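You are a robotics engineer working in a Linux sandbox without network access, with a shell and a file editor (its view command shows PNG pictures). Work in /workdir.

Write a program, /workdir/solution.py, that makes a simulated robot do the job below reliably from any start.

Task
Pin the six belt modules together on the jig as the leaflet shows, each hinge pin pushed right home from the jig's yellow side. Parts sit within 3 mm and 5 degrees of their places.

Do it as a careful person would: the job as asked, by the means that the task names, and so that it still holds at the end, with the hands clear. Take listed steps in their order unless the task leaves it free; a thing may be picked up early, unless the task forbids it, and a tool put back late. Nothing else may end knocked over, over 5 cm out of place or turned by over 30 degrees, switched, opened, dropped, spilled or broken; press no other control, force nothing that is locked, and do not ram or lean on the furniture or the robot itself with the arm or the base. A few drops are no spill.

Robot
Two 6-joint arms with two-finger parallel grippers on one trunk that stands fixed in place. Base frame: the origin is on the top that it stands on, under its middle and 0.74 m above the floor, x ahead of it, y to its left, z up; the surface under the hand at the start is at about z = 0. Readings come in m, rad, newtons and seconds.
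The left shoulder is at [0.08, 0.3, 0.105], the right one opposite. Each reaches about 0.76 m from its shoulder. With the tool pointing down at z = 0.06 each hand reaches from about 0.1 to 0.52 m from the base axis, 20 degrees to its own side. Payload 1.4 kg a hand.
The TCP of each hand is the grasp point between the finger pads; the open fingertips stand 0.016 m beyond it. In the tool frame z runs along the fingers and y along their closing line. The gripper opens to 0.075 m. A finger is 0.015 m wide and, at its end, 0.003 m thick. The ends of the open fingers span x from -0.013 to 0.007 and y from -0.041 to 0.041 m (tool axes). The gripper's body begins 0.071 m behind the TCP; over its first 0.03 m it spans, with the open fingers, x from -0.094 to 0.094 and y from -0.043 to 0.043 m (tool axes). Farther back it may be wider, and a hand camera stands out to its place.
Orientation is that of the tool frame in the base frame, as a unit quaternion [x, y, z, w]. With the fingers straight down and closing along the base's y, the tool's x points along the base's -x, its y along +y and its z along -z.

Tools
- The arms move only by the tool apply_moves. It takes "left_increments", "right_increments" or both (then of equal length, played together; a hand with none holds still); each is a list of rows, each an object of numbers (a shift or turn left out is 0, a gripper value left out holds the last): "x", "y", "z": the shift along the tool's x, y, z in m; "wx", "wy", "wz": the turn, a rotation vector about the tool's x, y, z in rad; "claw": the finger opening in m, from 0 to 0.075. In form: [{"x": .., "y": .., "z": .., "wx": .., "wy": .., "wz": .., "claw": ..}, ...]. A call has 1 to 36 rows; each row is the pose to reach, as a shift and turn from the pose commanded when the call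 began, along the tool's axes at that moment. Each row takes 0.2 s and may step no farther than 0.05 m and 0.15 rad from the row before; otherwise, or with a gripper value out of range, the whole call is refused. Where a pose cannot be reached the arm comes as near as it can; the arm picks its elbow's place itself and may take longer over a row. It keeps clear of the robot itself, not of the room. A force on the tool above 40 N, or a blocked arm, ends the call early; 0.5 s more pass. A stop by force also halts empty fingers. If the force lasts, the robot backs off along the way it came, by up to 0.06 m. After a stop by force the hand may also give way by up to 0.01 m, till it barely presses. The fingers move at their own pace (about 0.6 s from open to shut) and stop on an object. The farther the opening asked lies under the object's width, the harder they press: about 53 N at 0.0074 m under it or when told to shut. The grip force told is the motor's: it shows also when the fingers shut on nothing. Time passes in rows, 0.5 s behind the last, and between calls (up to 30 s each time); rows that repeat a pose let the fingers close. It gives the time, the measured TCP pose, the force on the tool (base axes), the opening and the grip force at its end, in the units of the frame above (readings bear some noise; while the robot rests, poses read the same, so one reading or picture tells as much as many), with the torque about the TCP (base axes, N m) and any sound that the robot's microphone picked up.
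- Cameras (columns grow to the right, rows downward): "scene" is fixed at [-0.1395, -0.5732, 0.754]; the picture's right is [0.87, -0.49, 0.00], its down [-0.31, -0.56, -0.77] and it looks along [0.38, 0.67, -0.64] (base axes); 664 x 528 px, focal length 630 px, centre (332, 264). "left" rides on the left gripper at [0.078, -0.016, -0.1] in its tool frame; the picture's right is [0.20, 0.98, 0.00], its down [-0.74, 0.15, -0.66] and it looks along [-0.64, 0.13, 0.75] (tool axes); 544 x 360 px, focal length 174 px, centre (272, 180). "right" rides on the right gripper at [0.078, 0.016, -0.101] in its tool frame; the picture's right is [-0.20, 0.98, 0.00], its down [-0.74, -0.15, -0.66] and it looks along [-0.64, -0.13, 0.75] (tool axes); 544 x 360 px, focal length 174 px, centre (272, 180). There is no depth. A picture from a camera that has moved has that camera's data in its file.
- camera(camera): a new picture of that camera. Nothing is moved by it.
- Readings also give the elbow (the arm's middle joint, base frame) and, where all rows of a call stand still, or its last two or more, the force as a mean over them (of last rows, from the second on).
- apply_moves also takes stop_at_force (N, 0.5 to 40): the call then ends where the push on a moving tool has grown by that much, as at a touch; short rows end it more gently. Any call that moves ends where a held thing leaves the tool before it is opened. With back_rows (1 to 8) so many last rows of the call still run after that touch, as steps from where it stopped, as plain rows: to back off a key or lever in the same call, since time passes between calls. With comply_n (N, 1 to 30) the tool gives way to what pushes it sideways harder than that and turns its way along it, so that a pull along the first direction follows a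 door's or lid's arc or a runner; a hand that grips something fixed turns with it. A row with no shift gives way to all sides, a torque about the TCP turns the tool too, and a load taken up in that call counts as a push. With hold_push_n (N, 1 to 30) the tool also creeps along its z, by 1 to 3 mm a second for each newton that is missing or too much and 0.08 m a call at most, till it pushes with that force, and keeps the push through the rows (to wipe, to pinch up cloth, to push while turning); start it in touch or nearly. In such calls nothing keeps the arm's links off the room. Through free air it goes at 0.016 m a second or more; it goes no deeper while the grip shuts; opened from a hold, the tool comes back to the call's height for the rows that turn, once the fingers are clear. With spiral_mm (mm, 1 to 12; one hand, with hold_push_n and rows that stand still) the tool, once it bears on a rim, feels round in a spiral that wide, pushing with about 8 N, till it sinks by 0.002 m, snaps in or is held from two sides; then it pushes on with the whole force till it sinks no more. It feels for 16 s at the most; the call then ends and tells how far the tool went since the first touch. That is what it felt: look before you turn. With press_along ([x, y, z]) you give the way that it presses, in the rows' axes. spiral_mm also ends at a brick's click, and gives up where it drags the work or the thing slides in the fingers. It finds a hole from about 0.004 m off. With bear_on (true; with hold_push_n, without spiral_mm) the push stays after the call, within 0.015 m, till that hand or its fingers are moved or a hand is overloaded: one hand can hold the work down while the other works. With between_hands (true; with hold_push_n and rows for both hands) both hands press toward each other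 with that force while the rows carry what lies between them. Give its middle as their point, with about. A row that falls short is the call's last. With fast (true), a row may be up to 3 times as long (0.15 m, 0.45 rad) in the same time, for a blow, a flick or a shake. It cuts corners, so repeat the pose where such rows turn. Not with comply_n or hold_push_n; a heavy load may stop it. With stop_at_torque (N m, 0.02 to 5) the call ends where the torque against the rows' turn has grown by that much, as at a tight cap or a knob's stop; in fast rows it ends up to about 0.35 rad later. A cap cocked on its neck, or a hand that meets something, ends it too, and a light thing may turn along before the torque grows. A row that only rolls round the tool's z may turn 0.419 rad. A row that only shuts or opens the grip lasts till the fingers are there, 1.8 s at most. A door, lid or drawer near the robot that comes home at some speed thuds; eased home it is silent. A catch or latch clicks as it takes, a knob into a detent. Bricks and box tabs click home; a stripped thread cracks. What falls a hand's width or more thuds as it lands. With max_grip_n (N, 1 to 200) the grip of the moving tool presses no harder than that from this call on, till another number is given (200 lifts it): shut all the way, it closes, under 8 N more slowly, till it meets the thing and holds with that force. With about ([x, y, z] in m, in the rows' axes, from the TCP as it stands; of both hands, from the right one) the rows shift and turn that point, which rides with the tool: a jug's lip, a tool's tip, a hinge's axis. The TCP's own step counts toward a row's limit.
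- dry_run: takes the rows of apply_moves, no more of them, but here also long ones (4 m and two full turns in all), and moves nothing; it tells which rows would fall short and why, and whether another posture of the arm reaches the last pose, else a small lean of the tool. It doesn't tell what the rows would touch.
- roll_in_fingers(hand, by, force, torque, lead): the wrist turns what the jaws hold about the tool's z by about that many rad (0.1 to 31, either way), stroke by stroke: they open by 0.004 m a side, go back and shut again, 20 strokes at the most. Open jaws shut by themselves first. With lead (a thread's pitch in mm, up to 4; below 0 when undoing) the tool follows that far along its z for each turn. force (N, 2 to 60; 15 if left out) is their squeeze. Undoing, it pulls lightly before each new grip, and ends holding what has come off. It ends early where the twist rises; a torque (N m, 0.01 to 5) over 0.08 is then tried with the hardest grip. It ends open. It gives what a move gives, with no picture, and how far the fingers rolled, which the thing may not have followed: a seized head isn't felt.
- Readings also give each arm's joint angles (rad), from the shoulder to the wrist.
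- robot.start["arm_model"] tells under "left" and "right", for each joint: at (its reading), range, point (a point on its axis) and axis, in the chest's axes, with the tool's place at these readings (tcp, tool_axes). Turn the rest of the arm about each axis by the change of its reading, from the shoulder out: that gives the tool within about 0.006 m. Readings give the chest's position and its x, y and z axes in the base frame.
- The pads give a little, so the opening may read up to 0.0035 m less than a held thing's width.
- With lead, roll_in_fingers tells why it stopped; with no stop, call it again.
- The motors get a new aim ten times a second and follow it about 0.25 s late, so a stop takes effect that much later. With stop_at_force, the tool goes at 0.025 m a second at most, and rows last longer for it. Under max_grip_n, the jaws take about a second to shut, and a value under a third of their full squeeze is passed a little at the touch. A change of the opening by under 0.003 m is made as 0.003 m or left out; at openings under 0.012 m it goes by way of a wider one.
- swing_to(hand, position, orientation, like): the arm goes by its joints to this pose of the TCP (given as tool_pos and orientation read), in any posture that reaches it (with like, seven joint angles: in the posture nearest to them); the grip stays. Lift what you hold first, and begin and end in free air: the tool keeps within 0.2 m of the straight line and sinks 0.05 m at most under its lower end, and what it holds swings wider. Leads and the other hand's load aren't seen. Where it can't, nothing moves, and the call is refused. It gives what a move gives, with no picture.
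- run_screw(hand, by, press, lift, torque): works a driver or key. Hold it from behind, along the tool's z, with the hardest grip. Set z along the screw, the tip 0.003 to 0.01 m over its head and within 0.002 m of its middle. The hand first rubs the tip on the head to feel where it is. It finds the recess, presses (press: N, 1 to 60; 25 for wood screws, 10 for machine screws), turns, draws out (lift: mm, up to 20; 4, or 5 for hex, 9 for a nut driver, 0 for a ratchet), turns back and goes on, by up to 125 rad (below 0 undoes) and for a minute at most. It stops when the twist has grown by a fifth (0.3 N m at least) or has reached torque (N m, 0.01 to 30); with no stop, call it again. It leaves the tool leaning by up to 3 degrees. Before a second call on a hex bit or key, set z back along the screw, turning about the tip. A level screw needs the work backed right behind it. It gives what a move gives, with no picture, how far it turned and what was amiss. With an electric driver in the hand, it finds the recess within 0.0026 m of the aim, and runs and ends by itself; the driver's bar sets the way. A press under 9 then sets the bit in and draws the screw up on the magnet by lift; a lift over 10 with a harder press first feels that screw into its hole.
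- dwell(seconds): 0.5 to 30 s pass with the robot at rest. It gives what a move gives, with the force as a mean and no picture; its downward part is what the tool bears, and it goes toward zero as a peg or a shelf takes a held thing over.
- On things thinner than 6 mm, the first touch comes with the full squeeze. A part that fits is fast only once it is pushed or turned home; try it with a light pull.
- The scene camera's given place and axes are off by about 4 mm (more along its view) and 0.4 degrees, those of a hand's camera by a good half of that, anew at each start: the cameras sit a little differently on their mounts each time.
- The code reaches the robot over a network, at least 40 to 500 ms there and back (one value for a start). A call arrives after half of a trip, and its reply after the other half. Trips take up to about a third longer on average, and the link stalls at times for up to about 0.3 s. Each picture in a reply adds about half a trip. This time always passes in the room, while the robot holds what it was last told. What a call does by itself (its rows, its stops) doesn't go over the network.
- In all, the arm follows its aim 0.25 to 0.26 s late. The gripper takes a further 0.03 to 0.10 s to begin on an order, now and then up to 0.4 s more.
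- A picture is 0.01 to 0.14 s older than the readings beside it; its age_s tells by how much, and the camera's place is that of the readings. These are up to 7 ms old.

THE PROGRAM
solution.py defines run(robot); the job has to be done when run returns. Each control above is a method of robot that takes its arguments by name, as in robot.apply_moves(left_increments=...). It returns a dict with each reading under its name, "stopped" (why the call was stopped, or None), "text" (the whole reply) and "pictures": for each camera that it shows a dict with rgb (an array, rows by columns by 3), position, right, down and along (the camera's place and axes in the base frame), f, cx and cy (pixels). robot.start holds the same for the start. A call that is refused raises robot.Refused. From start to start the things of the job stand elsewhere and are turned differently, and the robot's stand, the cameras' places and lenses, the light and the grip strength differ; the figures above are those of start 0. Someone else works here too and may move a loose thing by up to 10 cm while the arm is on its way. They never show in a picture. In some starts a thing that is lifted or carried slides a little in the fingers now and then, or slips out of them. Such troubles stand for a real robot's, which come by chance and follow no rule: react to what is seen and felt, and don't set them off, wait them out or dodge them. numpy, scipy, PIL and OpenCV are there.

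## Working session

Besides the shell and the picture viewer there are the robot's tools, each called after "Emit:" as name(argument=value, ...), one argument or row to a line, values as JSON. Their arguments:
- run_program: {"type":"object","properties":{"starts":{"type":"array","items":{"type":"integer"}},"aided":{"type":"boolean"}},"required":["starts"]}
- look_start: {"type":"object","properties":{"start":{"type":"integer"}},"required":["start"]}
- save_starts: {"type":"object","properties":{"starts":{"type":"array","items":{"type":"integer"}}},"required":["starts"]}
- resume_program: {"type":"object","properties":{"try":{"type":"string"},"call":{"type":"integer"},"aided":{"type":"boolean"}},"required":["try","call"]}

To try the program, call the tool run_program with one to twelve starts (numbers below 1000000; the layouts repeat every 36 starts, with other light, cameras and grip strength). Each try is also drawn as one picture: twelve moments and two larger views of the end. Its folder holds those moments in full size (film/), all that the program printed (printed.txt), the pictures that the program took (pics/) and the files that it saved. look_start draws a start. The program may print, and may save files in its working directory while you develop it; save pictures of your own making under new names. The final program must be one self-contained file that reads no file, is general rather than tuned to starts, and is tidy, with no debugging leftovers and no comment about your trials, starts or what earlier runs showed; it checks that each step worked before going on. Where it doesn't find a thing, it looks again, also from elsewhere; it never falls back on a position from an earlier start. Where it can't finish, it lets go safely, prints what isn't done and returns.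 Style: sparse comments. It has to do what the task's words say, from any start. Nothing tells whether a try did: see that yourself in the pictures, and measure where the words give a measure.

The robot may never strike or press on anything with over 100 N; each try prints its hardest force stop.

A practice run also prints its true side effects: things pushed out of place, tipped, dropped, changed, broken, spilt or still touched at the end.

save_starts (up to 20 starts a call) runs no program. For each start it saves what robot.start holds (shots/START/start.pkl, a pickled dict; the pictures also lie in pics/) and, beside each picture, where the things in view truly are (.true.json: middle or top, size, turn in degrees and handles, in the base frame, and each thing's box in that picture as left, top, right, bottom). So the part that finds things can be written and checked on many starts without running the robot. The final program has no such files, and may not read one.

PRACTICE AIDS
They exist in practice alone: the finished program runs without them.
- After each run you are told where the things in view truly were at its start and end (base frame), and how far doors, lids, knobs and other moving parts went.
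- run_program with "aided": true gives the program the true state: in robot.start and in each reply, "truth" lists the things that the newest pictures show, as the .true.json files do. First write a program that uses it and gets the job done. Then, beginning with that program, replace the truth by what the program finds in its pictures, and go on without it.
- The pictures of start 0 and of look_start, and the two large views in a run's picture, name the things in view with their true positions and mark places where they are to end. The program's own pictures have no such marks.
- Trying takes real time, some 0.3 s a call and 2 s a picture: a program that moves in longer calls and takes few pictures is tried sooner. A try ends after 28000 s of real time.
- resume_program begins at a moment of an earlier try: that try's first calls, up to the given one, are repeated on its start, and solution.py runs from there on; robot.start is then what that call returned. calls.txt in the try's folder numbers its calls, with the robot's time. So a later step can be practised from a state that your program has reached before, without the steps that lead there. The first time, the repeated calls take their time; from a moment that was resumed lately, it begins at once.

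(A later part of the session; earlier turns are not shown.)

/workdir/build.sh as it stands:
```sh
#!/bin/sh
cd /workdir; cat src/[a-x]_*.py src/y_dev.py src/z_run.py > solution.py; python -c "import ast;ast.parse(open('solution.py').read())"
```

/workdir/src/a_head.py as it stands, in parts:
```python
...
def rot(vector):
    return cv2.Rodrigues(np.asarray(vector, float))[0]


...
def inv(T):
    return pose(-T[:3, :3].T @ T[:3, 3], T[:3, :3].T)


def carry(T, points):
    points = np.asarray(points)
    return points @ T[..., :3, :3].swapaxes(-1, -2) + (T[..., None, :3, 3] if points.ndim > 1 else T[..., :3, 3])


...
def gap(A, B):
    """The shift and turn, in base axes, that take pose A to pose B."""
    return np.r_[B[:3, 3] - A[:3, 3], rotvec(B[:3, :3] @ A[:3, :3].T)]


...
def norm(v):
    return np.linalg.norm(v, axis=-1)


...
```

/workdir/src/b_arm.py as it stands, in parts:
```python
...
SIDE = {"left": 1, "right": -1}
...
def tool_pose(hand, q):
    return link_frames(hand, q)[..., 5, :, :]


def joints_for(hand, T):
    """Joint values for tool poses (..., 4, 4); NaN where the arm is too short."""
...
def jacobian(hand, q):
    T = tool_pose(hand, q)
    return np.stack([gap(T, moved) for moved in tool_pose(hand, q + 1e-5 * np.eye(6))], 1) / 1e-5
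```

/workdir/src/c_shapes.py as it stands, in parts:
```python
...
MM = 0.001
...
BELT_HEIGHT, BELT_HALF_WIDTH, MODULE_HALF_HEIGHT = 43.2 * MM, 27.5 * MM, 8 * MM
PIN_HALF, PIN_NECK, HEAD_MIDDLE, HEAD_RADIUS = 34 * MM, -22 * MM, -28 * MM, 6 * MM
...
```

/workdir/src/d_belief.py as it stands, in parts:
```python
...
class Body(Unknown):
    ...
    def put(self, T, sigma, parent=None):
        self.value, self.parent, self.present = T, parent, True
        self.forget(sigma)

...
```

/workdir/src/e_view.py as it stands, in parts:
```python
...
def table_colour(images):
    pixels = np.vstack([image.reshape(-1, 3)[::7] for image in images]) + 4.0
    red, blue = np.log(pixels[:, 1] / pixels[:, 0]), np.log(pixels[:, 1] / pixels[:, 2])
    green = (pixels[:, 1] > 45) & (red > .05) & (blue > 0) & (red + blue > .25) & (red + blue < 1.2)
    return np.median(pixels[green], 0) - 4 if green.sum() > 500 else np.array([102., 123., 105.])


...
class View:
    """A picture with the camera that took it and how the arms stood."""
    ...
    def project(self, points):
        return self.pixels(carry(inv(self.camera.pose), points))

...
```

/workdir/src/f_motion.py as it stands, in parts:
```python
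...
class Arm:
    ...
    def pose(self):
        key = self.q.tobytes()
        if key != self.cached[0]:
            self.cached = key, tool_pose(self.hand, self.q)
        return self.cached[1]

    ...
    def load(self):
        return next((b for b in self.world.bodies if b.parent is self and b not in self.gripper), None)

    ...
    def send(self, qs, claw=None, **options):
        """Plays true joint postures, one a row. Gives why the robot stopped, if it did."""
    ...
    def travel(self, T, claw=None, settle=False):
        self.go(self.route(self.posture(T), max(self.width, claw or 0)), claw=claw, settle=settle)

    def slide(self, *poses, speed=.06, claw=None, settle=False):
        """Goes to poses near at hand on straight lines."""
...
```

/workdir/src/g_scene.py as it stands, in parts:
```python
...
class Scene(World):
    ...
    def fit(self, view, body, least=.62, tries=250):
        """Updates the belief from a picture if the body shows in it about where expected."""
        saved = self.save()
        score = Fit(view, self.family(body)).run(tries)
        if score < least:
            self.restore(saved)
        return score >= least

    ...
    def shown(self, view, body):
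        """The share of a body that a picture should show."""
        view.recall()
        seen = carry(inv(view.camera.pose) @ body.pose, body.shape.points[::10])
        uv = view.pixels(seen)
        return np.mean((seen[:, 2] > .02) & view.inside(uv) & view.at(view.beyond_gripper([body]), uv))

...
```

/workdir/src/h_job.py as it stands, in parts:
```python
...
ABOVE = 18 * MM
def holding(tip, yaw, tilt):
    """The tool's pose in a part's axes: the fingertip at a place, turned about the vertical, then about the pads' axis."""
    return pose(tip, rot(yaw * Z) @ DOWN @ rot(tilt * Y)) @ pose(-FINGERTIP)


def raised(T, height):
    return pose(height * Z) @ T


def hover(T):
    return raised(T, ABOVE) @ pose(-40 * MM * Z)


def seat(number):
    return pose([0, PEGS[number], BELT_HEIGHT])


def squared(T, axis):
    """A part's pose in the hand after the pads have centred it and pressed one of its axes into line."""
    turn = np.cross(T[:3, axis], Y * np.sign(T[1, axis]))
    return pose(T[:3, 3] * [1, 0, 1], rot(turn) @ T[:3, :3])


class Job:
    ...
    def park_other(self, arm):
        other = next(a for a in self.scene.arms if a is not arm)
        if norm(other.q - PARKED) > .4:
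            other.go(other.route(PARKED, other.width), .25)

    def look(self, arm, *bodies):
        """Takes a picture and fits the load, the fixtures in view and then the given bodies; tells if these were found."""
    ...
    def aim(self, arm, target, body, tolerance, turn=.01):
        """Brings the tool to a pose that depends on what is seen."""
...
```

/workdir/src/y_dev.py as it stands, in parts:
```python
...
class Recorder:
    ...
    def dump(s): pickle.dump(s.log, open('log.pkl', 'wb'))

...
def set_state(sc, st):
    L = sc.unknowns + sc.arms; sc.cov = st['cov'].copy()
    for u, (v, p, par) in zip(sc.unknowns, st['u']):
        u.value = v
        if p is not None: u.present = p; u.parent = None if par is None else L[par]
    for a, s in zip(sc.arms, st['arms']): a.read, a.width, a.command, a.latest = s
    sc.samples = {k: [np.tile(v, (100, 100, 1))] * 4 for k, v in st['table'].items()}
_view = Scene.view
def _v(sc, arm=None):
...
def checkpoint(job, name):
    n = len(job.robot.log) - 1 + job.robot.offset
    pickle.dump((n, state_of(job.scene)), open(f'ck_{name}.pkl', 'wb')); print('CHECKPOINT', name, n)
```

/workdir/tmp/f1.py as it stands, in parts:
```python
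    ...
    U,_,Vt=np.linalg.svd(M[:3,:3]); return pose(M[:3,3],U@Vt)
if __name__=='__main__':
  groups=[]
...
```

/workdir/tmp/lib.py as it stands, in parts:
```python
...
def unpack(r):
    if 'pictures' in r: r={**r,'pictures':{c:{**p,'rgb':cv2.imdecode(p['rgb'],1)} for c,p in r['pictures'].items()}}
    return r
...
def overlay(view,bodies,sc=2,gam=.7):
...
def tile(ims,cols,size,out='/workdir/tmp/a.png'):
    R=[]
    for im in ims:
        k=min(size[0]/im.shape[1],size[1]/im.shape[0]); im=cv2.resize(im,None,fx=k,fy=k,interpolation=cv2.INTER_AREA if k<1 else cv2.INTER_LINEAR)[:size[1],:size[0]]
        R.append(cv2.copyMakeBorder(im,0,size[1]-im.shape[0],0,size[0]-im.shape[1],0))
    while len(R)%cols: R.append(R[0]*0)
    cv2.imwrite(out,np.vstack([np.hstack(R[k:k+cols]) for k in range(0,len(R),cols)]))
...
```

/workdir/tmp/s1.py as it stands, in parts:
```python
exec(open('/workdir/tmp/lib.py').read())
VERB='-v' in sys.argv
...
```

View /workdir/start0/pics/000_scene.png

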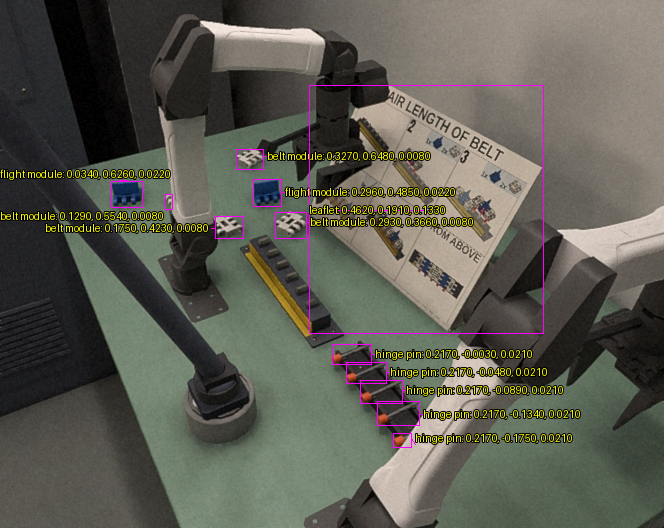

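```bash
cd /workdir && cat >> src/y_dev.py <<'EOF'
def resumed(robot, run, name):
    log = pickle.load(open(f'/workdir/runs/{run}/log.pkl', 'rb'))
    start = dict(log[0][2]); start['pictures'] = {c: {**p, 'rgb': cv2.imdecode(p['rgb'], 1)} for c, p in start['pictures'].items()}
    n, st = pickle.load(open(f'/workdir/runs/{run}/ck_{name}.pkl', 'rb'))[:2]
    class R:
        def __getattr__(s, k): return getattr(robot, k)
    r = R(); r.start = start
    rec = Recorder(r); rec.offset = n
    job = Job(rec); set_state(job.scene, st)
    return rec, job
EOF
cat > src/i_pins.py <<'EOF'

    # -- pins

    def hinge(self, number, out=0.0):
        """The pose of a pin in a hinge, so far short of home."""
        jig = self.scene.jig
        left = min(self.scene.modules, key=lambda m: norm(m.place - carry(jig.pose, seat(number)[:3, 3])))
        hole = carry(inv(jig.pose), left.place) - 19.1 * MM * Y
        return jig.pose @ pose(hole - (BELT_HALF_WIDTH + PIN_NECK + out) * X)

    def plan_pin(self, pin, number):
        plans = []
        tilts, rolls = np.radians(np.arange(-48, 49, 8)), np.radians(np.arange(-48, 49, 8))
        grips = np.array([holding([-30 * MM, 0, -4.5 * MM], yaw, tilt) for yaw in (0, np.pi) for tilt in tilts])
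        rolled = np.array([pose(R=rot(roll * X)) for roll in rolls])
        tools = (rolled[None] @ grips[:, None]).reshape(-1, 4, 4)
        for arm in self.scene.arms:
            paths = np.array([[pin.pose @ T, hover(pin.pose @ T)] for T in tools])
            taking = self.cost(arm, paths, [(0, PIN_OPENING), (1, PIN_OPENING)], [pin]).reshape(len(grips), -1) + 2 * rolls ** 2
            paths = np.stack([self.hinge(number, out) @ tools for out in (LET_GO, ENTRY + 12 * MM)], 1)
            feeding = self.cost(arm, paths, [(0, 20 * MM), (1, 12 * MM)], [pin]).reshape(len(grips), -1) + .5 * rolls ** 2
            total = taking.min(1) + feeding.min(1) + np.tile(tilts, 2) ** 2
            k = total.argmin()
            print('   plan', arm.hand, total.round(2), np.degrees(rolls[taking[k].argmin()]), np.degrees(rolls[feeding[k].argmin()]))
            plans.append((total[k], arm, grips[k], rolled[taking[k].argmin()], rolled[feeding[k].argmin()]))
        return min(plans, key=lambda plan: plan[0])

    def take_pin(self, arm, pin, grip):
        rack = self.scene.rack
        self.park_other(arm)
        arm.travel(hover(pin.pose @ grip), PIN_OPENING)
        self.look(arm, rack)
        self.aim(arm, lambda: raised(pin.pose @ grip, 14 * MM), rack, 1.5 * MM, .02)
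        arm.slide(pin.pose @ grip, speed=.03)
        self.look(arm, rack)
        print('   at pin', gap(arm.pose, pin.pose @ grip) * 1e3)
        held = squared(inv(arm.pose) @ pin.pose, 1)
        arm.send([joints_for(arm.hand, arm.command) + arm.q - arm.read] * 2, 0.0)
        print('   width', arm.width, gap(arm.pose, pin.pose @ grip) * 1e3)
        pin.put(held, [1 * MM, .2 * MM, .7 * MM, 0, .01, .004], arm)
        self.look(arm)
        arm.slide(raised(arm.pose, ABOVE), hover(arm.pose))
        self.look(arm)
        print('   held', self.held, gap(held, pin.value) * 1e3)

    def feed_pin(self, arm, pin, number, roll):
        jig = self.scene.jig

        def target(out):
            return lambda: self.hinge(number, out) @ roll @ inv(pin.value)

        arm.travel(raised(target(ENTRY + 12 * MM)(), 20 * MM))
        self.look(arm, jig)
        self.aim(arm, target(ENTRY + 5 * MM), jig, np.array([1.5, .6, .6]) * MM)
        for out in (ENTRY - 8 * MM, ENTRY - 20 * MM, LET_GO):
            arm.slide(target(out)(), speed=.02)
            print('   fed', out, gap(arm.pose, target(out)()) * 1e3)
            self.look(arm, jig)
            print('   fed', out, gap(arm.pose, target(out)()) * 1e3)
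        here = arm.pose
        T = inv(jig.pose) @ pin.pose
        arm.send([arm.q] * 4, 22 * MM)
        pin.put(T, [2 * MM, .4 * MM, .4 * MM, 0, .01, .01], jig)
        arm.slide(raised(here, ABOVE), hover(here))
        print('   seen', self.look(arm, jig), gap(T, pin.value) * 1e3)


PIN_OPENING = 26 * MM
ENTRY = PIN_HALF - PIN_NECK
LET_GO = 20 * MM
EOF
cat > src/z_run.py <<'EOF'

def run(robot):
    robot, job = resumed(robot, '009_start13', 'modules')
    try:
        pin = job.scene.pins[0]
        cost, arm, grip, r0, r1 = job.plan_pin(pin, 2)
        job.take_pin(arm, pin, r0 @ grip)
        checkpoint(job, 'held')
        job.feed_pin(arm, pin, 2, r1 @ inv(r0))
        checkpoint(job, 'fed')
    finally: robot.dump()
EOF
./build.sh
```

```text
(no output)
```

Emit:
resume_program(
  try="009_start13",
  call=117,
)

```text
start 13: the program crashed; ended at 284 s after 10 calls; force stops 0; side effects: belt pin is still touched; picture: runs/010_start13/film.png
truly, at the start (base frame, m): belt module middle [0.21, 0.149, 0.008], turned 53.0 degrees; flight module middle [0.304, 0.207, 0.022], turned 25.0 degrees; belt module middle [0.333, 0.11, 0.008], turned 117.0 degrees; belt module middle [0.164, 0.304, 0.008], turned 149.0 degrees; flight module middle [0.273, 0.398, 0.022], turned 51.0 degrees; belt module middle [0.376, 0.368, 0.008], turned -30.0 degrees; hinge pin middle [0.267, -0.253, 0.021], turned -90.0 degrees; hinge pin middle [0.267, -0.298, 0.021], turned -90.0 degrees; hinge pin middle [0.267, -0.339, 0.021], turned -90.0 degrees; hinge pin middle [0.267, -0.384, 0.021], turned -90.0 degrees; hinge pin middle [0.267, -0.425, 0.021], turned -90.0 degrees; leaflet middle [0.518, -0.022, 0.133], turned -86.0 degrees
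truly, at the end (base frame, m): belt module middle [0.255, 0.045, 0.044], turned 90.0 degrees; flight module middle [0.255, -0.107, 0.058], turned -90.0 degrees; belt module middle [0.255, -0.031, 0.044], turned 90.0 degrees; belt module middle [0.164, 0.304, 0.008], turned 149.0 degrees; belt module middle [0.255, -0.069, 0.044], turned -90.0 degrees; hinge pin middle [0.266, -0.238, 0.072], turned -90.0 degrees; hinge pin middle [0.267, -0.298, 0.021], turned -90.0 degrees; hinge pin middle [0.267, -0.339, 0.021], turned -90.0 degrees; hinge pin middle [0.267, -0.384, 0.021], turned -90.0 degrees; hinge pin middle [0.267, -0.425, 0.021], turned -90.0 degrees; leaflet middle [0.518, -0.022, 0.133], turned -86.0 degrees
   plan left [inf 5.  2.3 1.1 0.6 0.9 inf inf inf inf inf inf inf inf inf inf inf 1.1 0.4 0.3 0.6 2.3 inf inf inf inf] -24.000000000000004 0.0
   plan right [inf inf inf inf inf inf inf inf inf inf inf inf inf inf inf inf inf inf inf inf inf inf inf inf inf inf] -24.000000000000004 -48.00000000000001
      [119] jig ok e0.86 c0.90 n1242 [-2.6  3.1  2.8  5.   3.6 -3. ]
      [119] rack ok e0.80 c0.92 n1439 [ 0.2 -0.8  0.8 -0.2  0.1 -1.7]
      [121] rack ok e0.75 c0.92 n1719 [ 2.1  1.   0.6  2.3  0.  -1. ]
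   miss [ 1.3  0.4 -0.4 -2.2  1.4  2.5]
      [123] rack ok e0.73 c0.93 n1791 [ 0.5 -0.6 -0.6  0.   0.6 -0.7]
   at pin [ 1.   1.7 -4.1  4.8  3.6  1.8]
   width 0.0103 [ 0.9  0.1 -2.9 -1.9 -0.1 -2.5]
      [125] 4 ok e0.69 c0.91 n227 
      [125] rack ok e0.76 c0.91 n1491 [ 0.3 -0.  -0.1  0.8  1.3 -1. ]
      [127] 4 ok e0.68 c0.93 n231 
      [127] jig ok e0.84 c0.85 n1194 [ 1.3  2.6  0.9 -0.9 -0.4  0.6]
      [127] rack ok e0.81 c0.94 n1282 [-0.1 -0.5  0.3 -0.3 -0.1 -0.2]
   held True [-0.   0.1 -0.1 -0.   1.7  0.9]
CHECKPOINT held 127
Traceback (most recent call last):
  File "solution.py", line 1343, in run
    job.feed_pin(arm, pin, 2, r1 @ inv(r0))
    ~~~~~~~~~~~~^^^^^^^^^^^^^^^^^^^^^^^^^^^
  File "solution.py", line 1254, in feed_pin
    arm.travel(raised(target(ENTRY + 12 * MM)(), 20 * MM))
    ~~~~~~~~~~^^^^^^^^^^^^^^^^^^^^^^^^^^^^^^^^^^^^^^^^^^^^
  File "solution.py", line 846, in travel
    self.go(self.route(self.posture(T), max(self.width, claw or 0)), claw=claw, settle=settle)
                       ~~~~~~~~~~~~^^^
  File "solution.py", line 842, in posture
    raise Trouble(f"the {self.hand} arm cannot reach that far")
<run_path>.Trouble: the left arm cannot reach that far
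```

```bash
cd /workdir && cat > tmp/v.py <<'EOF'
"""v.py run n1 n2 ... : pictures of these calls with the belief BEFORE (state) drawn in; -c crop"""
exec(open('/workdir/tmp/lib.py').read())
exec(open('/workdir/src/y_dev.py').read().split('_view = Scene.view')[0])
def load(run):
    log=pickle.load(open(f'/workdir/runs/{run}/log.pkl','rb'))
    calls=open(f'/workdir/runs/{run}/calls.txt').read().split('\n')
    last=int([c for c in calls if c[:1].isdigit()][-1].split()[0])
    off=last-(len(log)-1)
    class R: start=unpack(log[0][2])
    return log,off,Scene(R)
def view_at(log,off,sc,n,after=False):
    name,k,r=log[n-off]; st=k['state']; set_state(sc,st)
    cam=k['camera']; arm=next((a for a in sc.arms if a.hand==cam),None)
    for a in sc.arms:
        for f,s in zip(a.fingers,(1,-1)): pass
    pic=unpack(r)['pictures'][cam]
    return View(sc,arm.camera if arm else sc.camera,pic,st['table'].get(cam,table_colour([pic['rgb']]))),arm
if __name__=='__main__':
    a=[x for x in sys.argv[1:] if x[0]!='-']; fl=[x for x in sys.argv[1:] if x[0]=='-']
    log,off,sc=load(a[0]); ims=[]
    for n in map(int,a[1:]):
        v,arm=view_at(log,off,sc,n)
        if '-f' in fl:
            if arm and arm.load: sc.fit(v,arm.load)
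            for b in (sc.jig,sc.rack):
                if sc.shown(v,b)>.3: sc.fit(v,b)
        s=5 if '-c' in fl else 2
        im=overlay(v,[] if '-n' in fl else [b for b in sc.bodies if b.kind not in('leaflet','palm') and sc.shown(v,b)>.05],s)
        if '-c' in fl:
            c=(v.project(carry(arm.pose,[[0,0,.01]]))[0]).astype(int)
            im=im[max(c[1]-75,0)*s:(c[1]+45)*s,(c[0]-80)*s:(c[0]+80)*s]
        cv2.putText(im,str(n),(5,20),0,.7,(0,255,255),2); ims.append(im)
    tile(ims,min(2,len(ims)) if len(ims)<5 else 3,(800,600) if len(ims)<5 else (600,450))
EOF
OMP_NUM_THREADS=1 python tmp/v.py 010_start13 121 123 125 127 -c -f
```

```text
Traceback (most recent call last):
  File "/workdir/tmp/v.py", line 2, in <module>
    exec(open('/workdir/tmp/lib.py').read())
    ~~~~^^^^^^^^^^^^^^^^^^^^^^^^^^^^^^^^^^^^
  File "<string>", line 2, in <module>
  File "/workdir/src/i_pins.py", line 4
    def hinge(self, number, out=0.0):
IndentationError: unexpected indent
```

View /workdir/tmp/a.png

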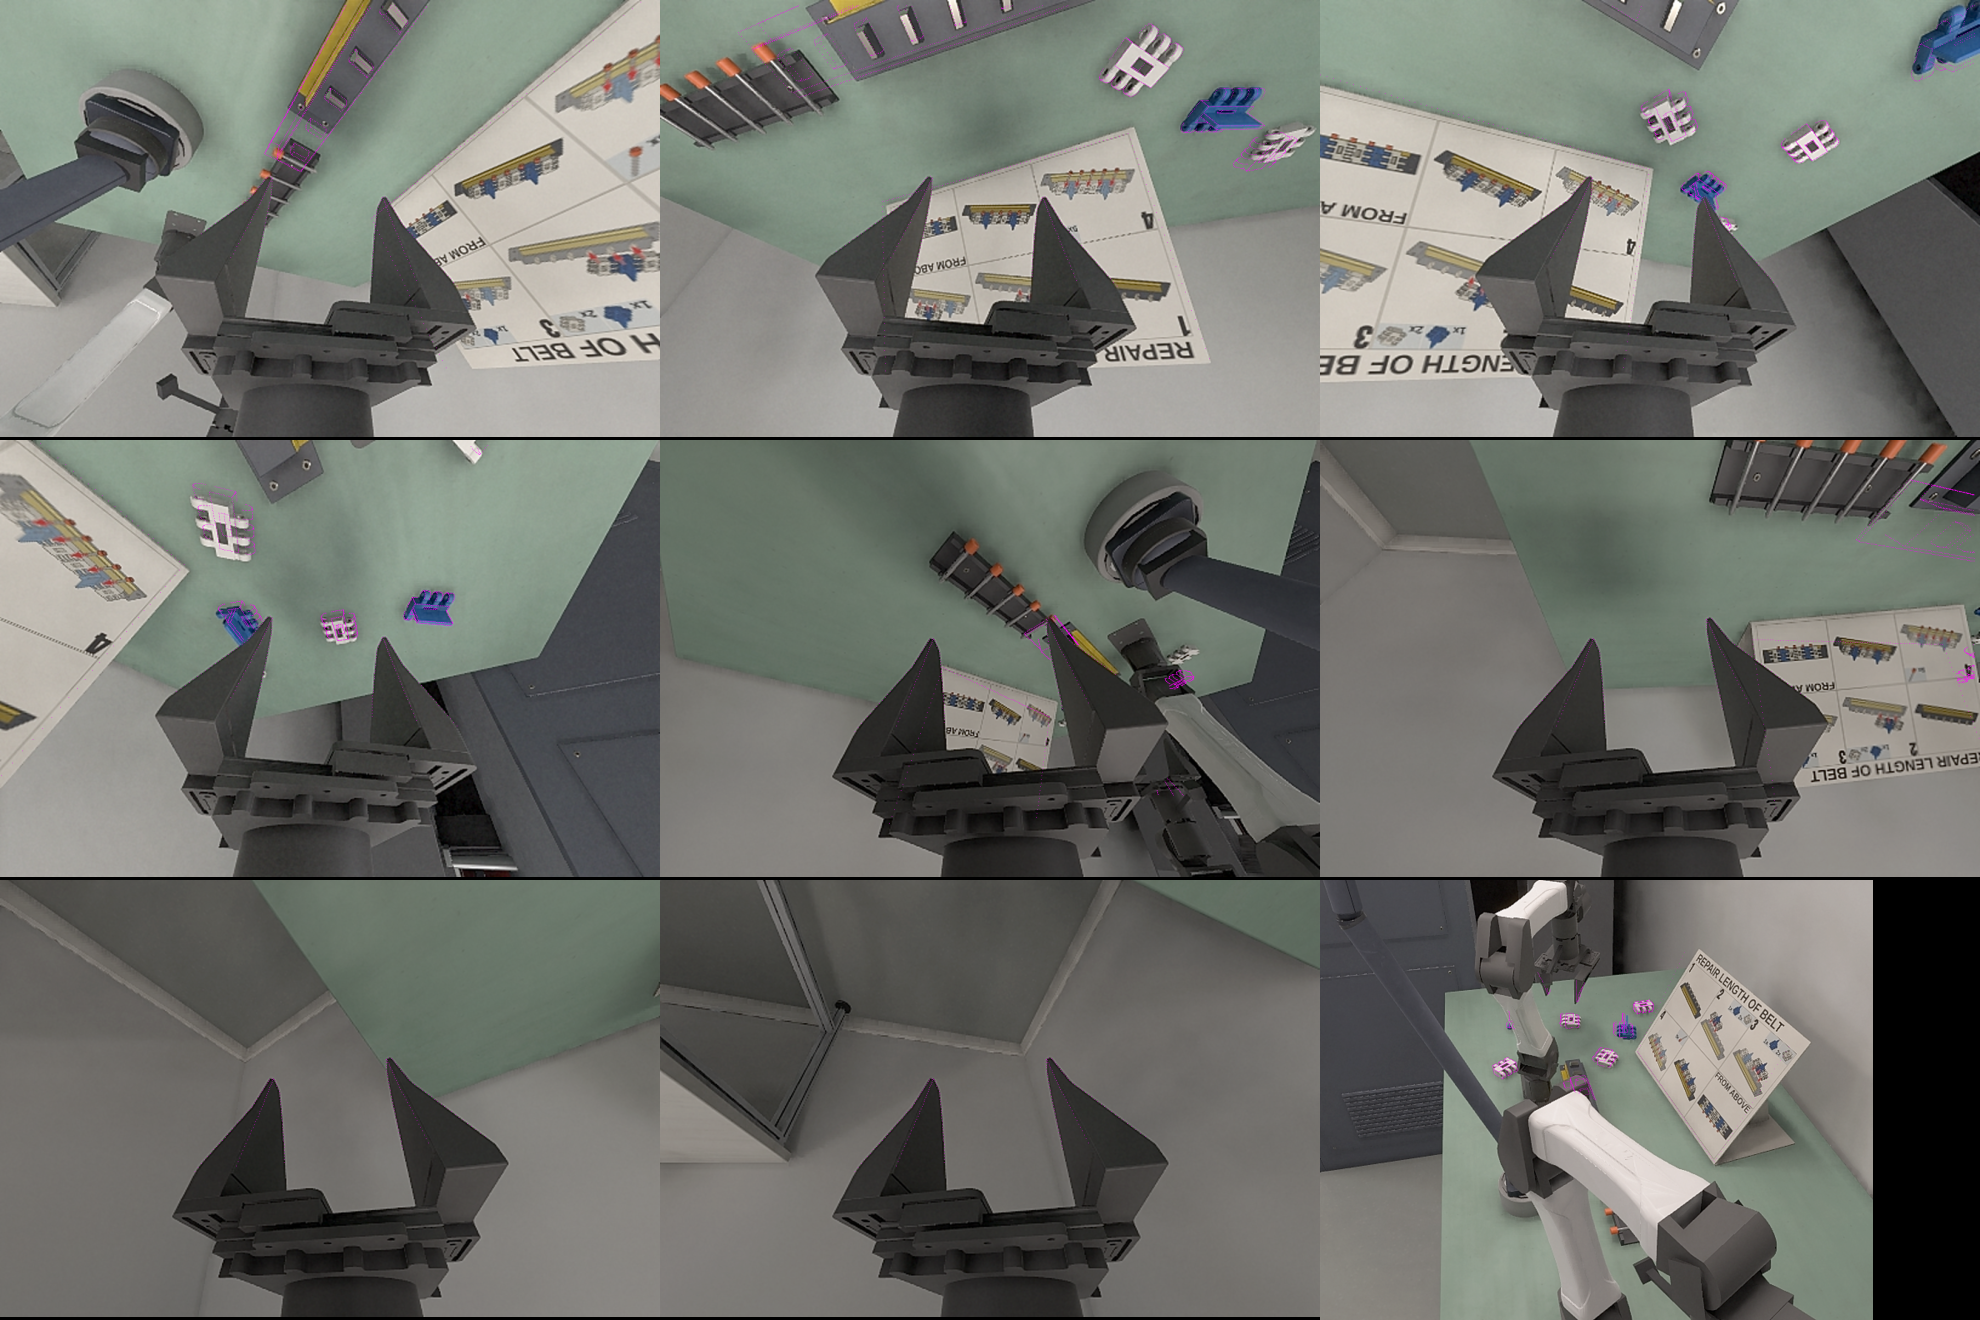

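```bash
cd /workdir && sed -i "s|^for f in sorted(glob.*|exec(compile(''.join(open(f).read() for f in sorted(glob.glob('/workdir/src/[a-x]_*.py'))),'/workdir/solution.py','exec'))|" tmp/lib.py && OMP_NUM_THREADS=1 python tmp/v.py 010_start13 121 123 125 127 -c -f
```

```text
(no output)
```

View /workdir/tmp/a.png

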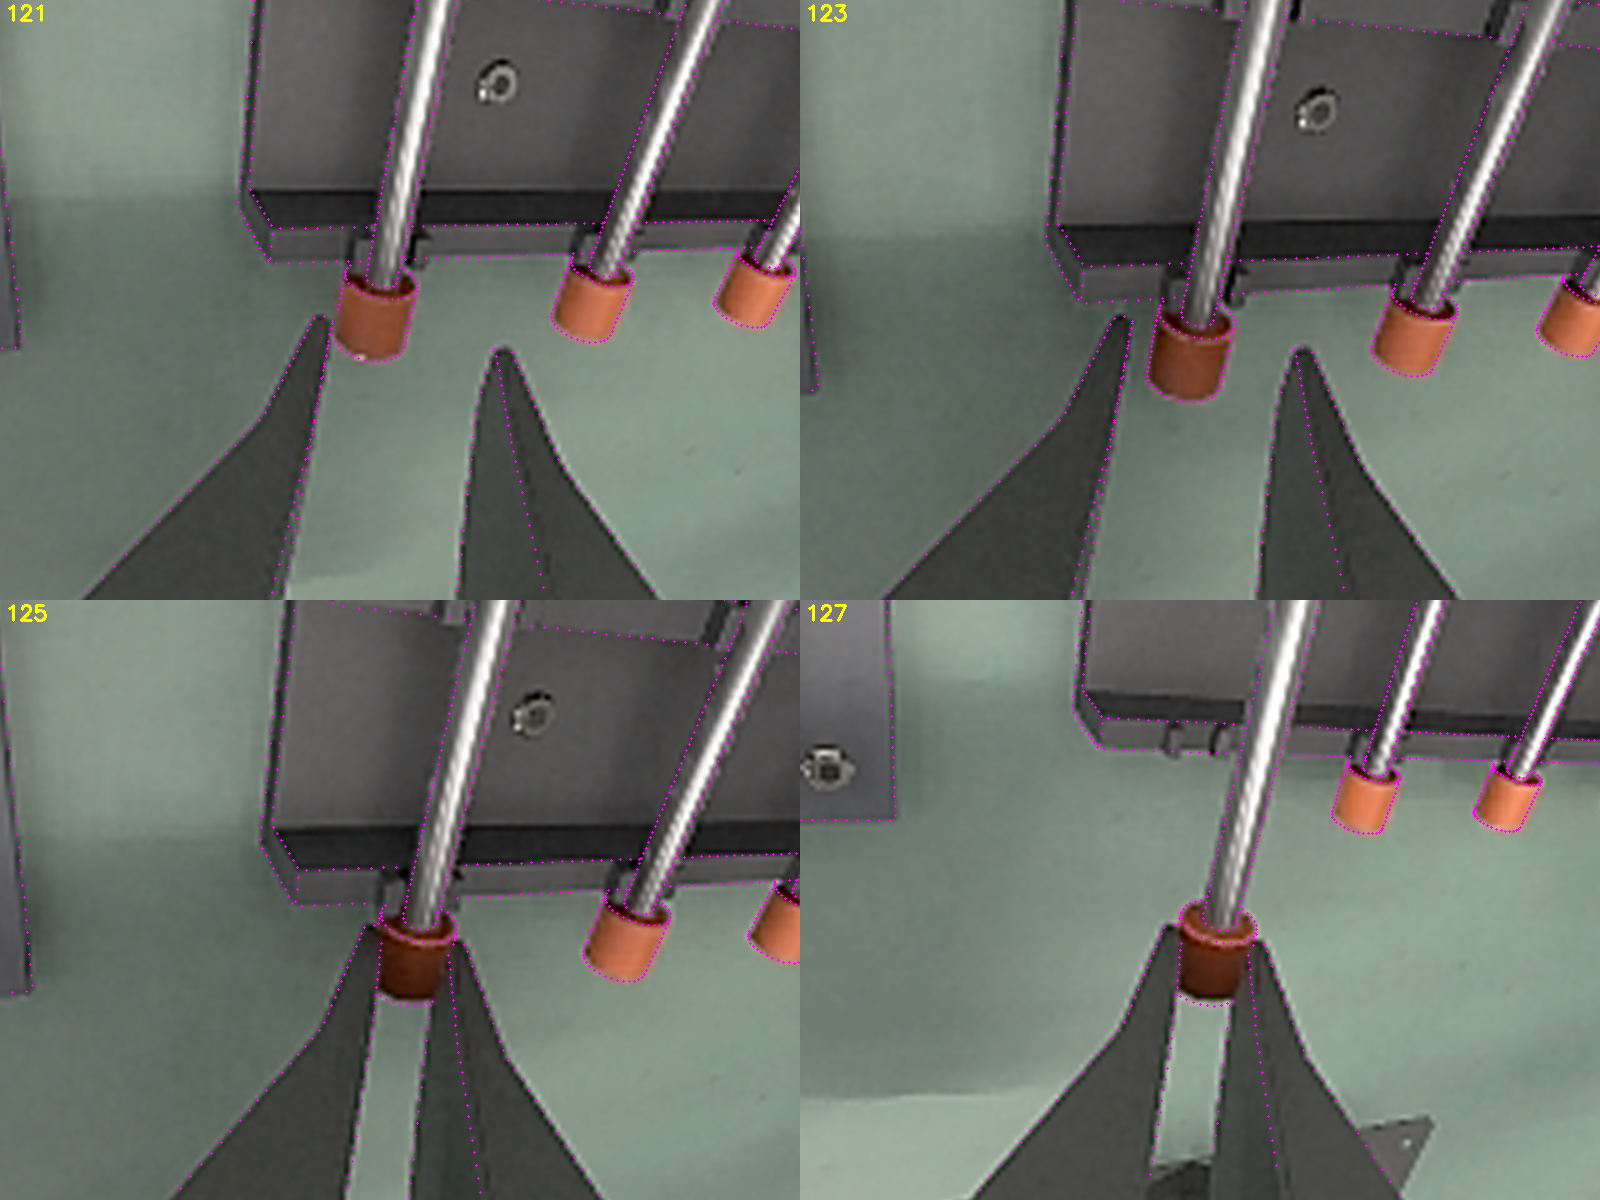

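```bash
cd /workdir && cat > tmp/j1.py <<'EOF'
exec(open('/workdir/tmp/lib.py').read())
for run in sys.argv[1:]:
    log=pickle.load(open(f'/workdir/runs/{run}/log.pkl','rb'))
    cmd={}; prevread={}
    for i,(name,k,r) in enumerate(log):
        if name=='camera':
            for h,a in zip(('left','right'),k['state']['arms']): cmd[h]=a[2]; prevread[h]=a[3][0]
        if name=='apply_moves':
            h='left' if 'left_increments' in k else 'right'
            if h not in cmd: continue
            rows=k[h+'_increments']; P=[cmd[h]@pose([x['x'],x['y'],x['z']],rot([x['wx'],x['wy'],x['wz']])) for x in rows]
            q=joints_for(h,np.array(P)); read=np.delete(np.array(r[h+'_joint angles']),2)
            miss = r[h + "_tool_pos"] - tool_pose(h, read)[:3, 3]; J = jacobian(h, read)[:3]
            read=read + J.T @ np.linalg.solve(J @ J.T + .002 * np.eye(3), miss)
            dith=len(q)>11 and abs(q[-2]-q[-1]).max()>.004 and abs(q[-3]-q[-1]).max()<.009
            print(i,h[0],len(rows),'D' if dith else ' ','reach %.2f'%norm(P[-1][:2,3]-[.06,.3*SIDE[h]]),'moved',(read-prevread[h])*1e3,'cmd-read',(q[-1]-read)*1e3,'F',np.array(r[h+'_wrist_force']))
            cmd[h]=P[-1]; prevread[h]=read
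EOF
OMP_NUM_THREADS=1 python tmp/j1.py 009_start13 010_start13 | tail -48; python - <<'EOF'
import pickle
log=pickle.load(open('/workdir/runs/010_start13/log.pkl','rb'))
print(log[5][2]['text']); print(log[7][2]['text'])
EOF
```

```text
42 l 3   reach 0.24 moved [ -5.1  33.9  50.4 -79.5  -2.   -7. ] cmd-read [ 4.2  5.7  2.3 -4.5  1.1  0.5] F [2.9 0.6 1.9]
43 l 2   reach 0.24 moved [ 5.1 -0.3  0.9  1.2  1.9  4.1] cmd-read [-0.9  5.9  1.4 -5.7 -0.8 -3.5] F [-1.1  0.6 -0.1]
44 l 7   reach 0.24 moved [   3.4  -68.1 -172.   242.     0.6    0.9] cmd-read [-2.9 -9.7 -0.1  1.4 -0.6 -0.4] F [ 1.2  1.3 -0.8]
46 l 29   reach 0.36 moved [1568.3  456.7 -706.8  266.4    2.3 -881.1] cmd-read [ 2.2  6.2 -6.6  2.7  1.9 -4.2] F [ 2.8 -2.   0.5]
48 l 16 D reach 0.35 moved [   3.9   -0.2  146.6 -150.2   -9.4    2.1] cmd-read [-1.8  0.3  1.1 -0.7  0.7 -2.8] F [-0.9  1.9 -0.7]
50 l 13 D reach 0.35 moved [-3.7  4.8 -4.2  7.  -1.6 -6.1] cmd-read [ 1.  -3.5  4.4 -5.1  2.1  3.2] F [-0.3 -0.6 -0.3]
52 l 9   reach 0.35 moved [  0.1   2.9  66.9 -80.8  -0.1   2. ] cmd-read [ 0.4  6.2  4.3 -3.2  0.8 -0. ] F [-0.6 -1.   1.2]
54 l 4   reach 0.36 moved [-0.6 -1.7  3.9 -0.3 -0.7  0.1] cmd-read [ 0.6  1.7 -3.9  0.3  0.7 -0.1] F [-0.6  1.2  0. ]
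55 l 7   reach 0.36 moved [  -0.4  -12.4 -213.4  221.9    0.2   -2.1] cmd-read [ 2.1  3.9 -7.4  7.1  0.4  3.1] F [ 0.   2.2 -1.2]
57 l 11   reach 0.33 moved [-424.3 -237.2  438.4 -347.2  -68.9   50.9] cmd-read [-0.3 -2.   1.6 -1.3 -3.4  8.5] F [ 1.3 -1.5  0.8]
59 l 16 D reach 0.33 moved [   3.5   59.8   92.4 -143.3    4.7   19. ] cmd-read [ 0.1 -0.6  1.1 -1.6  0.7  2.1] F [ 0.7 -0.2  1.2]
61 l 3   reach 0.33 moved [  3.2  23.3  48.8 -69.7   0.4   1.9] cmd-read [ 0.5  4.3  4.4 -4.2 -3.6 -3.5] F [-0.5  0.5  0.8]
62 l 2   reach 0.33 moved [-0.7  0.2  5.6 -4.6 -1.7 -4. ] cmd-read [ 1.1  4.1 -1.2  0.4 -2.   0.6] F [ 0.8 -0.1  0.4]
63 l 7   reach 0.33 moved [  -7.9  -77.4 -138.1  216.2   -0.6   -4.8] cmd-read [-1.4 -4.8 -5.2  3.2 -0.6 -5.1] F [-0.6 -0.6 -0.7]
65 l 12   reach 0.38 moved [ 423.7  199.6 -411.9  214.7   -8.9  -57.1] cmd-read [ 6.9  2.8 -2.9  1.9 -0.2  1.4] F [-1.   0.6 -1.5]
67 l 16 D reach 0.39 moved [  16.2   20.7  121.6 -150.2   -1.1   14. ] cmd-read [-1.5 -0.6 -1.2 -1.9 -0.2 -2. ] F [-0.2 -0.1 -0.5]
69 l 13 D reach 0.39 moved [-3.6  1.2 -2.5  0.   0.8 -2. ] cmd-read [ 1.9 -1.8  0.4  0.8  0.3  1.6] F [ 0.8 -2.3  0.2]
71 l 13 D reach 0.39 moved [ 3.4 -1.1  0.5 -2.1  0.3  4.9] cmd-read [-1.6 -0.6 -0.9  3.   0.5 -3.3] F [-0.2 -0.2  1. ]
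73 l 10   reach 0.39 moved [ -0.6   7.7  59.7 -66.7   0.2  -0.1] cmd-read [-0.6  4.7  7.2 -8.7 -0.2 -2.6] F [-0.1  0.   0.8]
75 l 4   reach 0.39 moved [-0.1 -0.2 -1.8  3.3  0.1  0. ] cmd-read [ 0.1  0.2  1.8 -3.3 -0.1 -0. ] F [-0.4  0.9 -0.7]
76 l 7   reach 0.38 moved [  -5.4  -32.  -187.4  220.2   -0.7   -4.8] cmd-read [-3.1 -6.7  3.7 -5.2 -0.4 -4.4] F [-0.3 -0.4 -0.6]
78 l 26   reach 0.32 moved [-1251.8  -242.3   467.3  -212.2   -23.7  -199. ] cmd-read [-3.5  7.4 -2.   2.2  2.5  2.2] F [ 0.4 -0.2  0.5]
80 l 16 D reach 0.32 moved [  -3.1   57.9   93.9 -143.     6.5   -4.9] cmd-read [ 1.5  1.   1.9 -3.5  3.6  0.6] F [-0.3  0.8 -0.4]
82 l 3   reach 0.32 moved [  2.9  22.3  51.1 -78.5   0.6   0.9] cmd-read [1.9 7.7 2.2 0.6 1.8 3.7] F [-0.6 -0.1  0.9]
83 l 2   reach 0.32 moved [-0.5  5.3 -3.   4.9  0.2  1.8] cmd-read [ 2.4  2.4  5.2 -4.3  1.6  1.9] F [ 0.4 -0.3  0.5]
84 l 7   reach 0.32 moved [ -13.8  -75.  -140.5  214.5   -0.1   -9.9] cmd-read [-0.  -5.6 -8.4  9.6 -1.4 -4.7] F [ 0.2 -0.8 -1.9]
86 l 26   reach 0.41 moved [1303.6  378.1 -673.   264.9   27.7  244. ] cmd-read [ 3.7  6.1 -7.   7.6 -0.5  7. ] F [-0.7  1.  -0.7]
88 l 16 D reach 0.42 moved [  10.8   12.   127.9 -144.7   -6.9   10. ] cmd-read [-0.4  0.5 -3.6  0.4 -2.1 -0.5] F [-1.3  1.9 -1.2]
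90 l 13 D reach 0.42 moved [-1.6  0.6 -8.   4.9 -0.2  0. ] cmd-read [-0.1  1.3  2.8 -2.8 -2.  -0.1] F [-0.3  1.7 -1.9]
92 l 13 D reach 0.42 moved [-0.5  4.6  5.  -3.6 -1.8  2.1] cmd-read [ 0.2 -2.5 -3.2  1.1 -0.  -2.3] F [-0.2 -0.3 -0.1]
94 l 13 D reach 0.42 moved [ 1.8 -2.5 -1.5 -0.5  2.1 -2.1] cmd-read [-1.3  0.8 -2.2  2.8 -2.8 -0.3] F [ 0.9 -2.2  0.5]
96 l 9   reach 0.42 moved [ -1.    4.8  63.8 -68.5  -5.4   0.1] cmd-read [ 0.4  3.1  8.2 -8.4  1.2  0.1] F [-0.7  0.6  0.2]
98 l 4   reach 0.42 moved [-0.1  0.3 -4.5  3.3  0.   0. ] cmd-read [ 0.1 -0.3  4.5 -3.3 -0.  -0. ] F [-0.4  1.2  0.3]
99 l 7   reach 0.41 moved [  -3.6  -22.1 -195.7  214.7    0.2   -3.1] cmd-read [-4.3 -2.6 -1.8  3.4 -1.3 -5.6] F [ 0.5 -2.3  0.7]
101 l 25   reach 0.25 moved [-681.6 -729.3 1034.6 -364.3  274.4 1296.9] cmd-read [-3.8 -1.   2.3 -1.3  7.2  4.7] F [-0.1 -0.9  0. ]
103 l 16 D reach 0.26 moved [ -37.7   80.5  100.8 -172.7    2.2  -39.9] cmd-read [ 0.4 -1.  -0.   2.5  2.7  0.2] F [ 0.6 -0.3  0.2]
105 l 3   reach 0.26 moved [  1.4  33.9  50.9 -78.9   4.4   1.1] cmd-read [ 3.4  2.3  3.9 -0.8  1.2  5.2] F [ 1.1 -0.9  1. ]
106 l 2   reach 0.26 moved [ 1.7 -0.3  0.2  0.4 -1.8  1.9] cmd-read [ 1.7  2.6  3.7 -1.2  3.   3.3] F [ 0.7 -0.4  0.3]
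107 l 7   reach 0.25 moved [  30.2  -98.1 -149.6  256.6   -0.1   31.9] cmd-read [ 5.6 -5.1 -3.4 -0.2  8.2  5. ] F [ 0.9  1.6 -1.7]
109 l 29   reach 0.44 moved [  693.2   729.3 -1033.3   239.5  -318.1 -1270.9] cmd-read [ 3.5  2.7 -1.6  5.1 -6.4 -6. ] F [-0.3  0.9 -0.2]
111 l 16 D reach 0.45 moved [  12.5   37.2   76.3 -118.1   -4.8    9. ] cmd-read [ 2.6 -1.6  4.1 -3.8 -1.6  0.4] F [-3.2  5.4 -3.6]
113 l 10   reach 0.45 moved [  1.8   0.8  71.6 -75.9   1.3   0.1] cmd-read [-2.   5.7  4.5 -3.2  0.   1.4] F [-0.2 -1.5  0.8]
115 l 4   reach 0.45 moved [ 0.9  0.3 -1.2  2.7  0.4  1. ] cmd-read [-0.9 -0.3  1.2 -2.7 -0.4 -1. ] F [-1.1  1.5 -1.2]
116 l 7   reach 0.44 moved [  -8.6  -34.1 -171.7  206.     0.2   -8. ] cmd-read [ -5.  -10.2   4.6  -1.9  -3.9  -6.2] F [ 0.3  0.  -1. ]
3 l 16 D reach 0.58 moved [ 12.2  90.9   1.1 -96.8   3.9   8. ] cmd-read [ 0.  -0.6  4.4 -2.9 -1.8  1.1] F [ 2.3 -9.6  0.6]
5 l 4   reach 0.58 moved [ -0.3   4.2  39.1 -48.5   0.1   0.1] cmd-read [ -3.9   4.7  14.8 -11.1  -2.3   0.2] F [-0.1 -0.4  1.5]
7 l 2   reach 0.58 moved [-0.9  1.  -0.2  6.3 -0.4  3.9] cmd-read [ -3.    3.7  15.  -17.4  -2.   -3.7] F [0.  0.4 1.6]
9 l 7   reach 0.57 moved [ -7.8 -86.2 -55.3 150.8  -3.7  -8.9] cmd-read [ -2.9 -10.6  -4.6   2.1  -0.7  -1.9] F [-0.4  0.5 -0.8]
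clock: 278.0
left_tool_pos: [0.232, -0.2594, 0.0471]
left_orientation: [0.972, -0.004, -0.001, 0.235]
left_wrist_force: [-0.1, -0.4, 1.5]
left_torque: [0.01, 0.02, 0.04]
left_width: 0.026
left_finger_force: 0.0
left_joint angles: [1.311, 0.836, 0.0, 1.058, 0.789, 1.449, -1.812]
left_elbow: [0.116, 0.0919, 0.282]
right_tool_pos: [0.1541, -0.4476, 0.181]
right_orientation: [0.477, 0.873, -0.05, 0.089]
right_wrist_force: [0.4, -0.3, -0.2]
right_torque: [-0.02, -0.03, 0.03]
right_width: 0.075
right_finger_force: 0.1
right_joint angles: [-1.002, -0.356, 0.0, 1.874, 1.419, 1.573, -0.002]
right_elbow: [0.0209, -0.239, 0.353]
left joints allow a turn about the tool's z of: [0.175, -1.047]
chest position: [-0.0001, -0.0, 0.1049]
chest axes: [[1.0, 0.0, 0.0], [0.0, 1.0, 0.0], [0.0, 0.0, 1.0]]
clock: 280.2
left_tool_pos: [0.2321, -0.2578, 0.0458]
left_orientation: [0.973, -0.002, -0.002, 0.232]
left_wrist_force: [0.0, 0.4, 1.6]
left_mean force: [-0.52, 1.15, 1.24]
left_torque: [0.08, -0.04, 0.03]
left_width: 0.0103
left_finger_force: 53.9
left_joint angles: [1.309, 0.836, 0.0, 1.058, 0.796, 1.449, -1.808]
left_elbow: [0.116, 0.0908, 0.282]
right_tool_pos: [0.1541, -0.4477, 0.181]
right_orientation: [0.477, 0.873, -0.05, 0.089]
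right_wrist_force: [-0.2, 0.3, -0.4]
right_mean force: [-0.11, -0.07, 0.29]
right_torque: [-0.01, -0.03, -0.02]
right_width: 0.075
right_finger_force: 0.0
right_joint angles: [-1.002, -0.356, 0.0, 1.874, 1.419, 1.573, -0.002]
right_elbow: [0.0209, -0.239, 0.353]
left joints allow a turn about the tool's z of: [0.175, -1.047]
chest position: [-0.0001, -0.0, 0.1049]
chest axes: [[1.0, 0.0, 0.0], [0.0, 1.0, 0.0], [0.0, 0.0, 1.0]]
```

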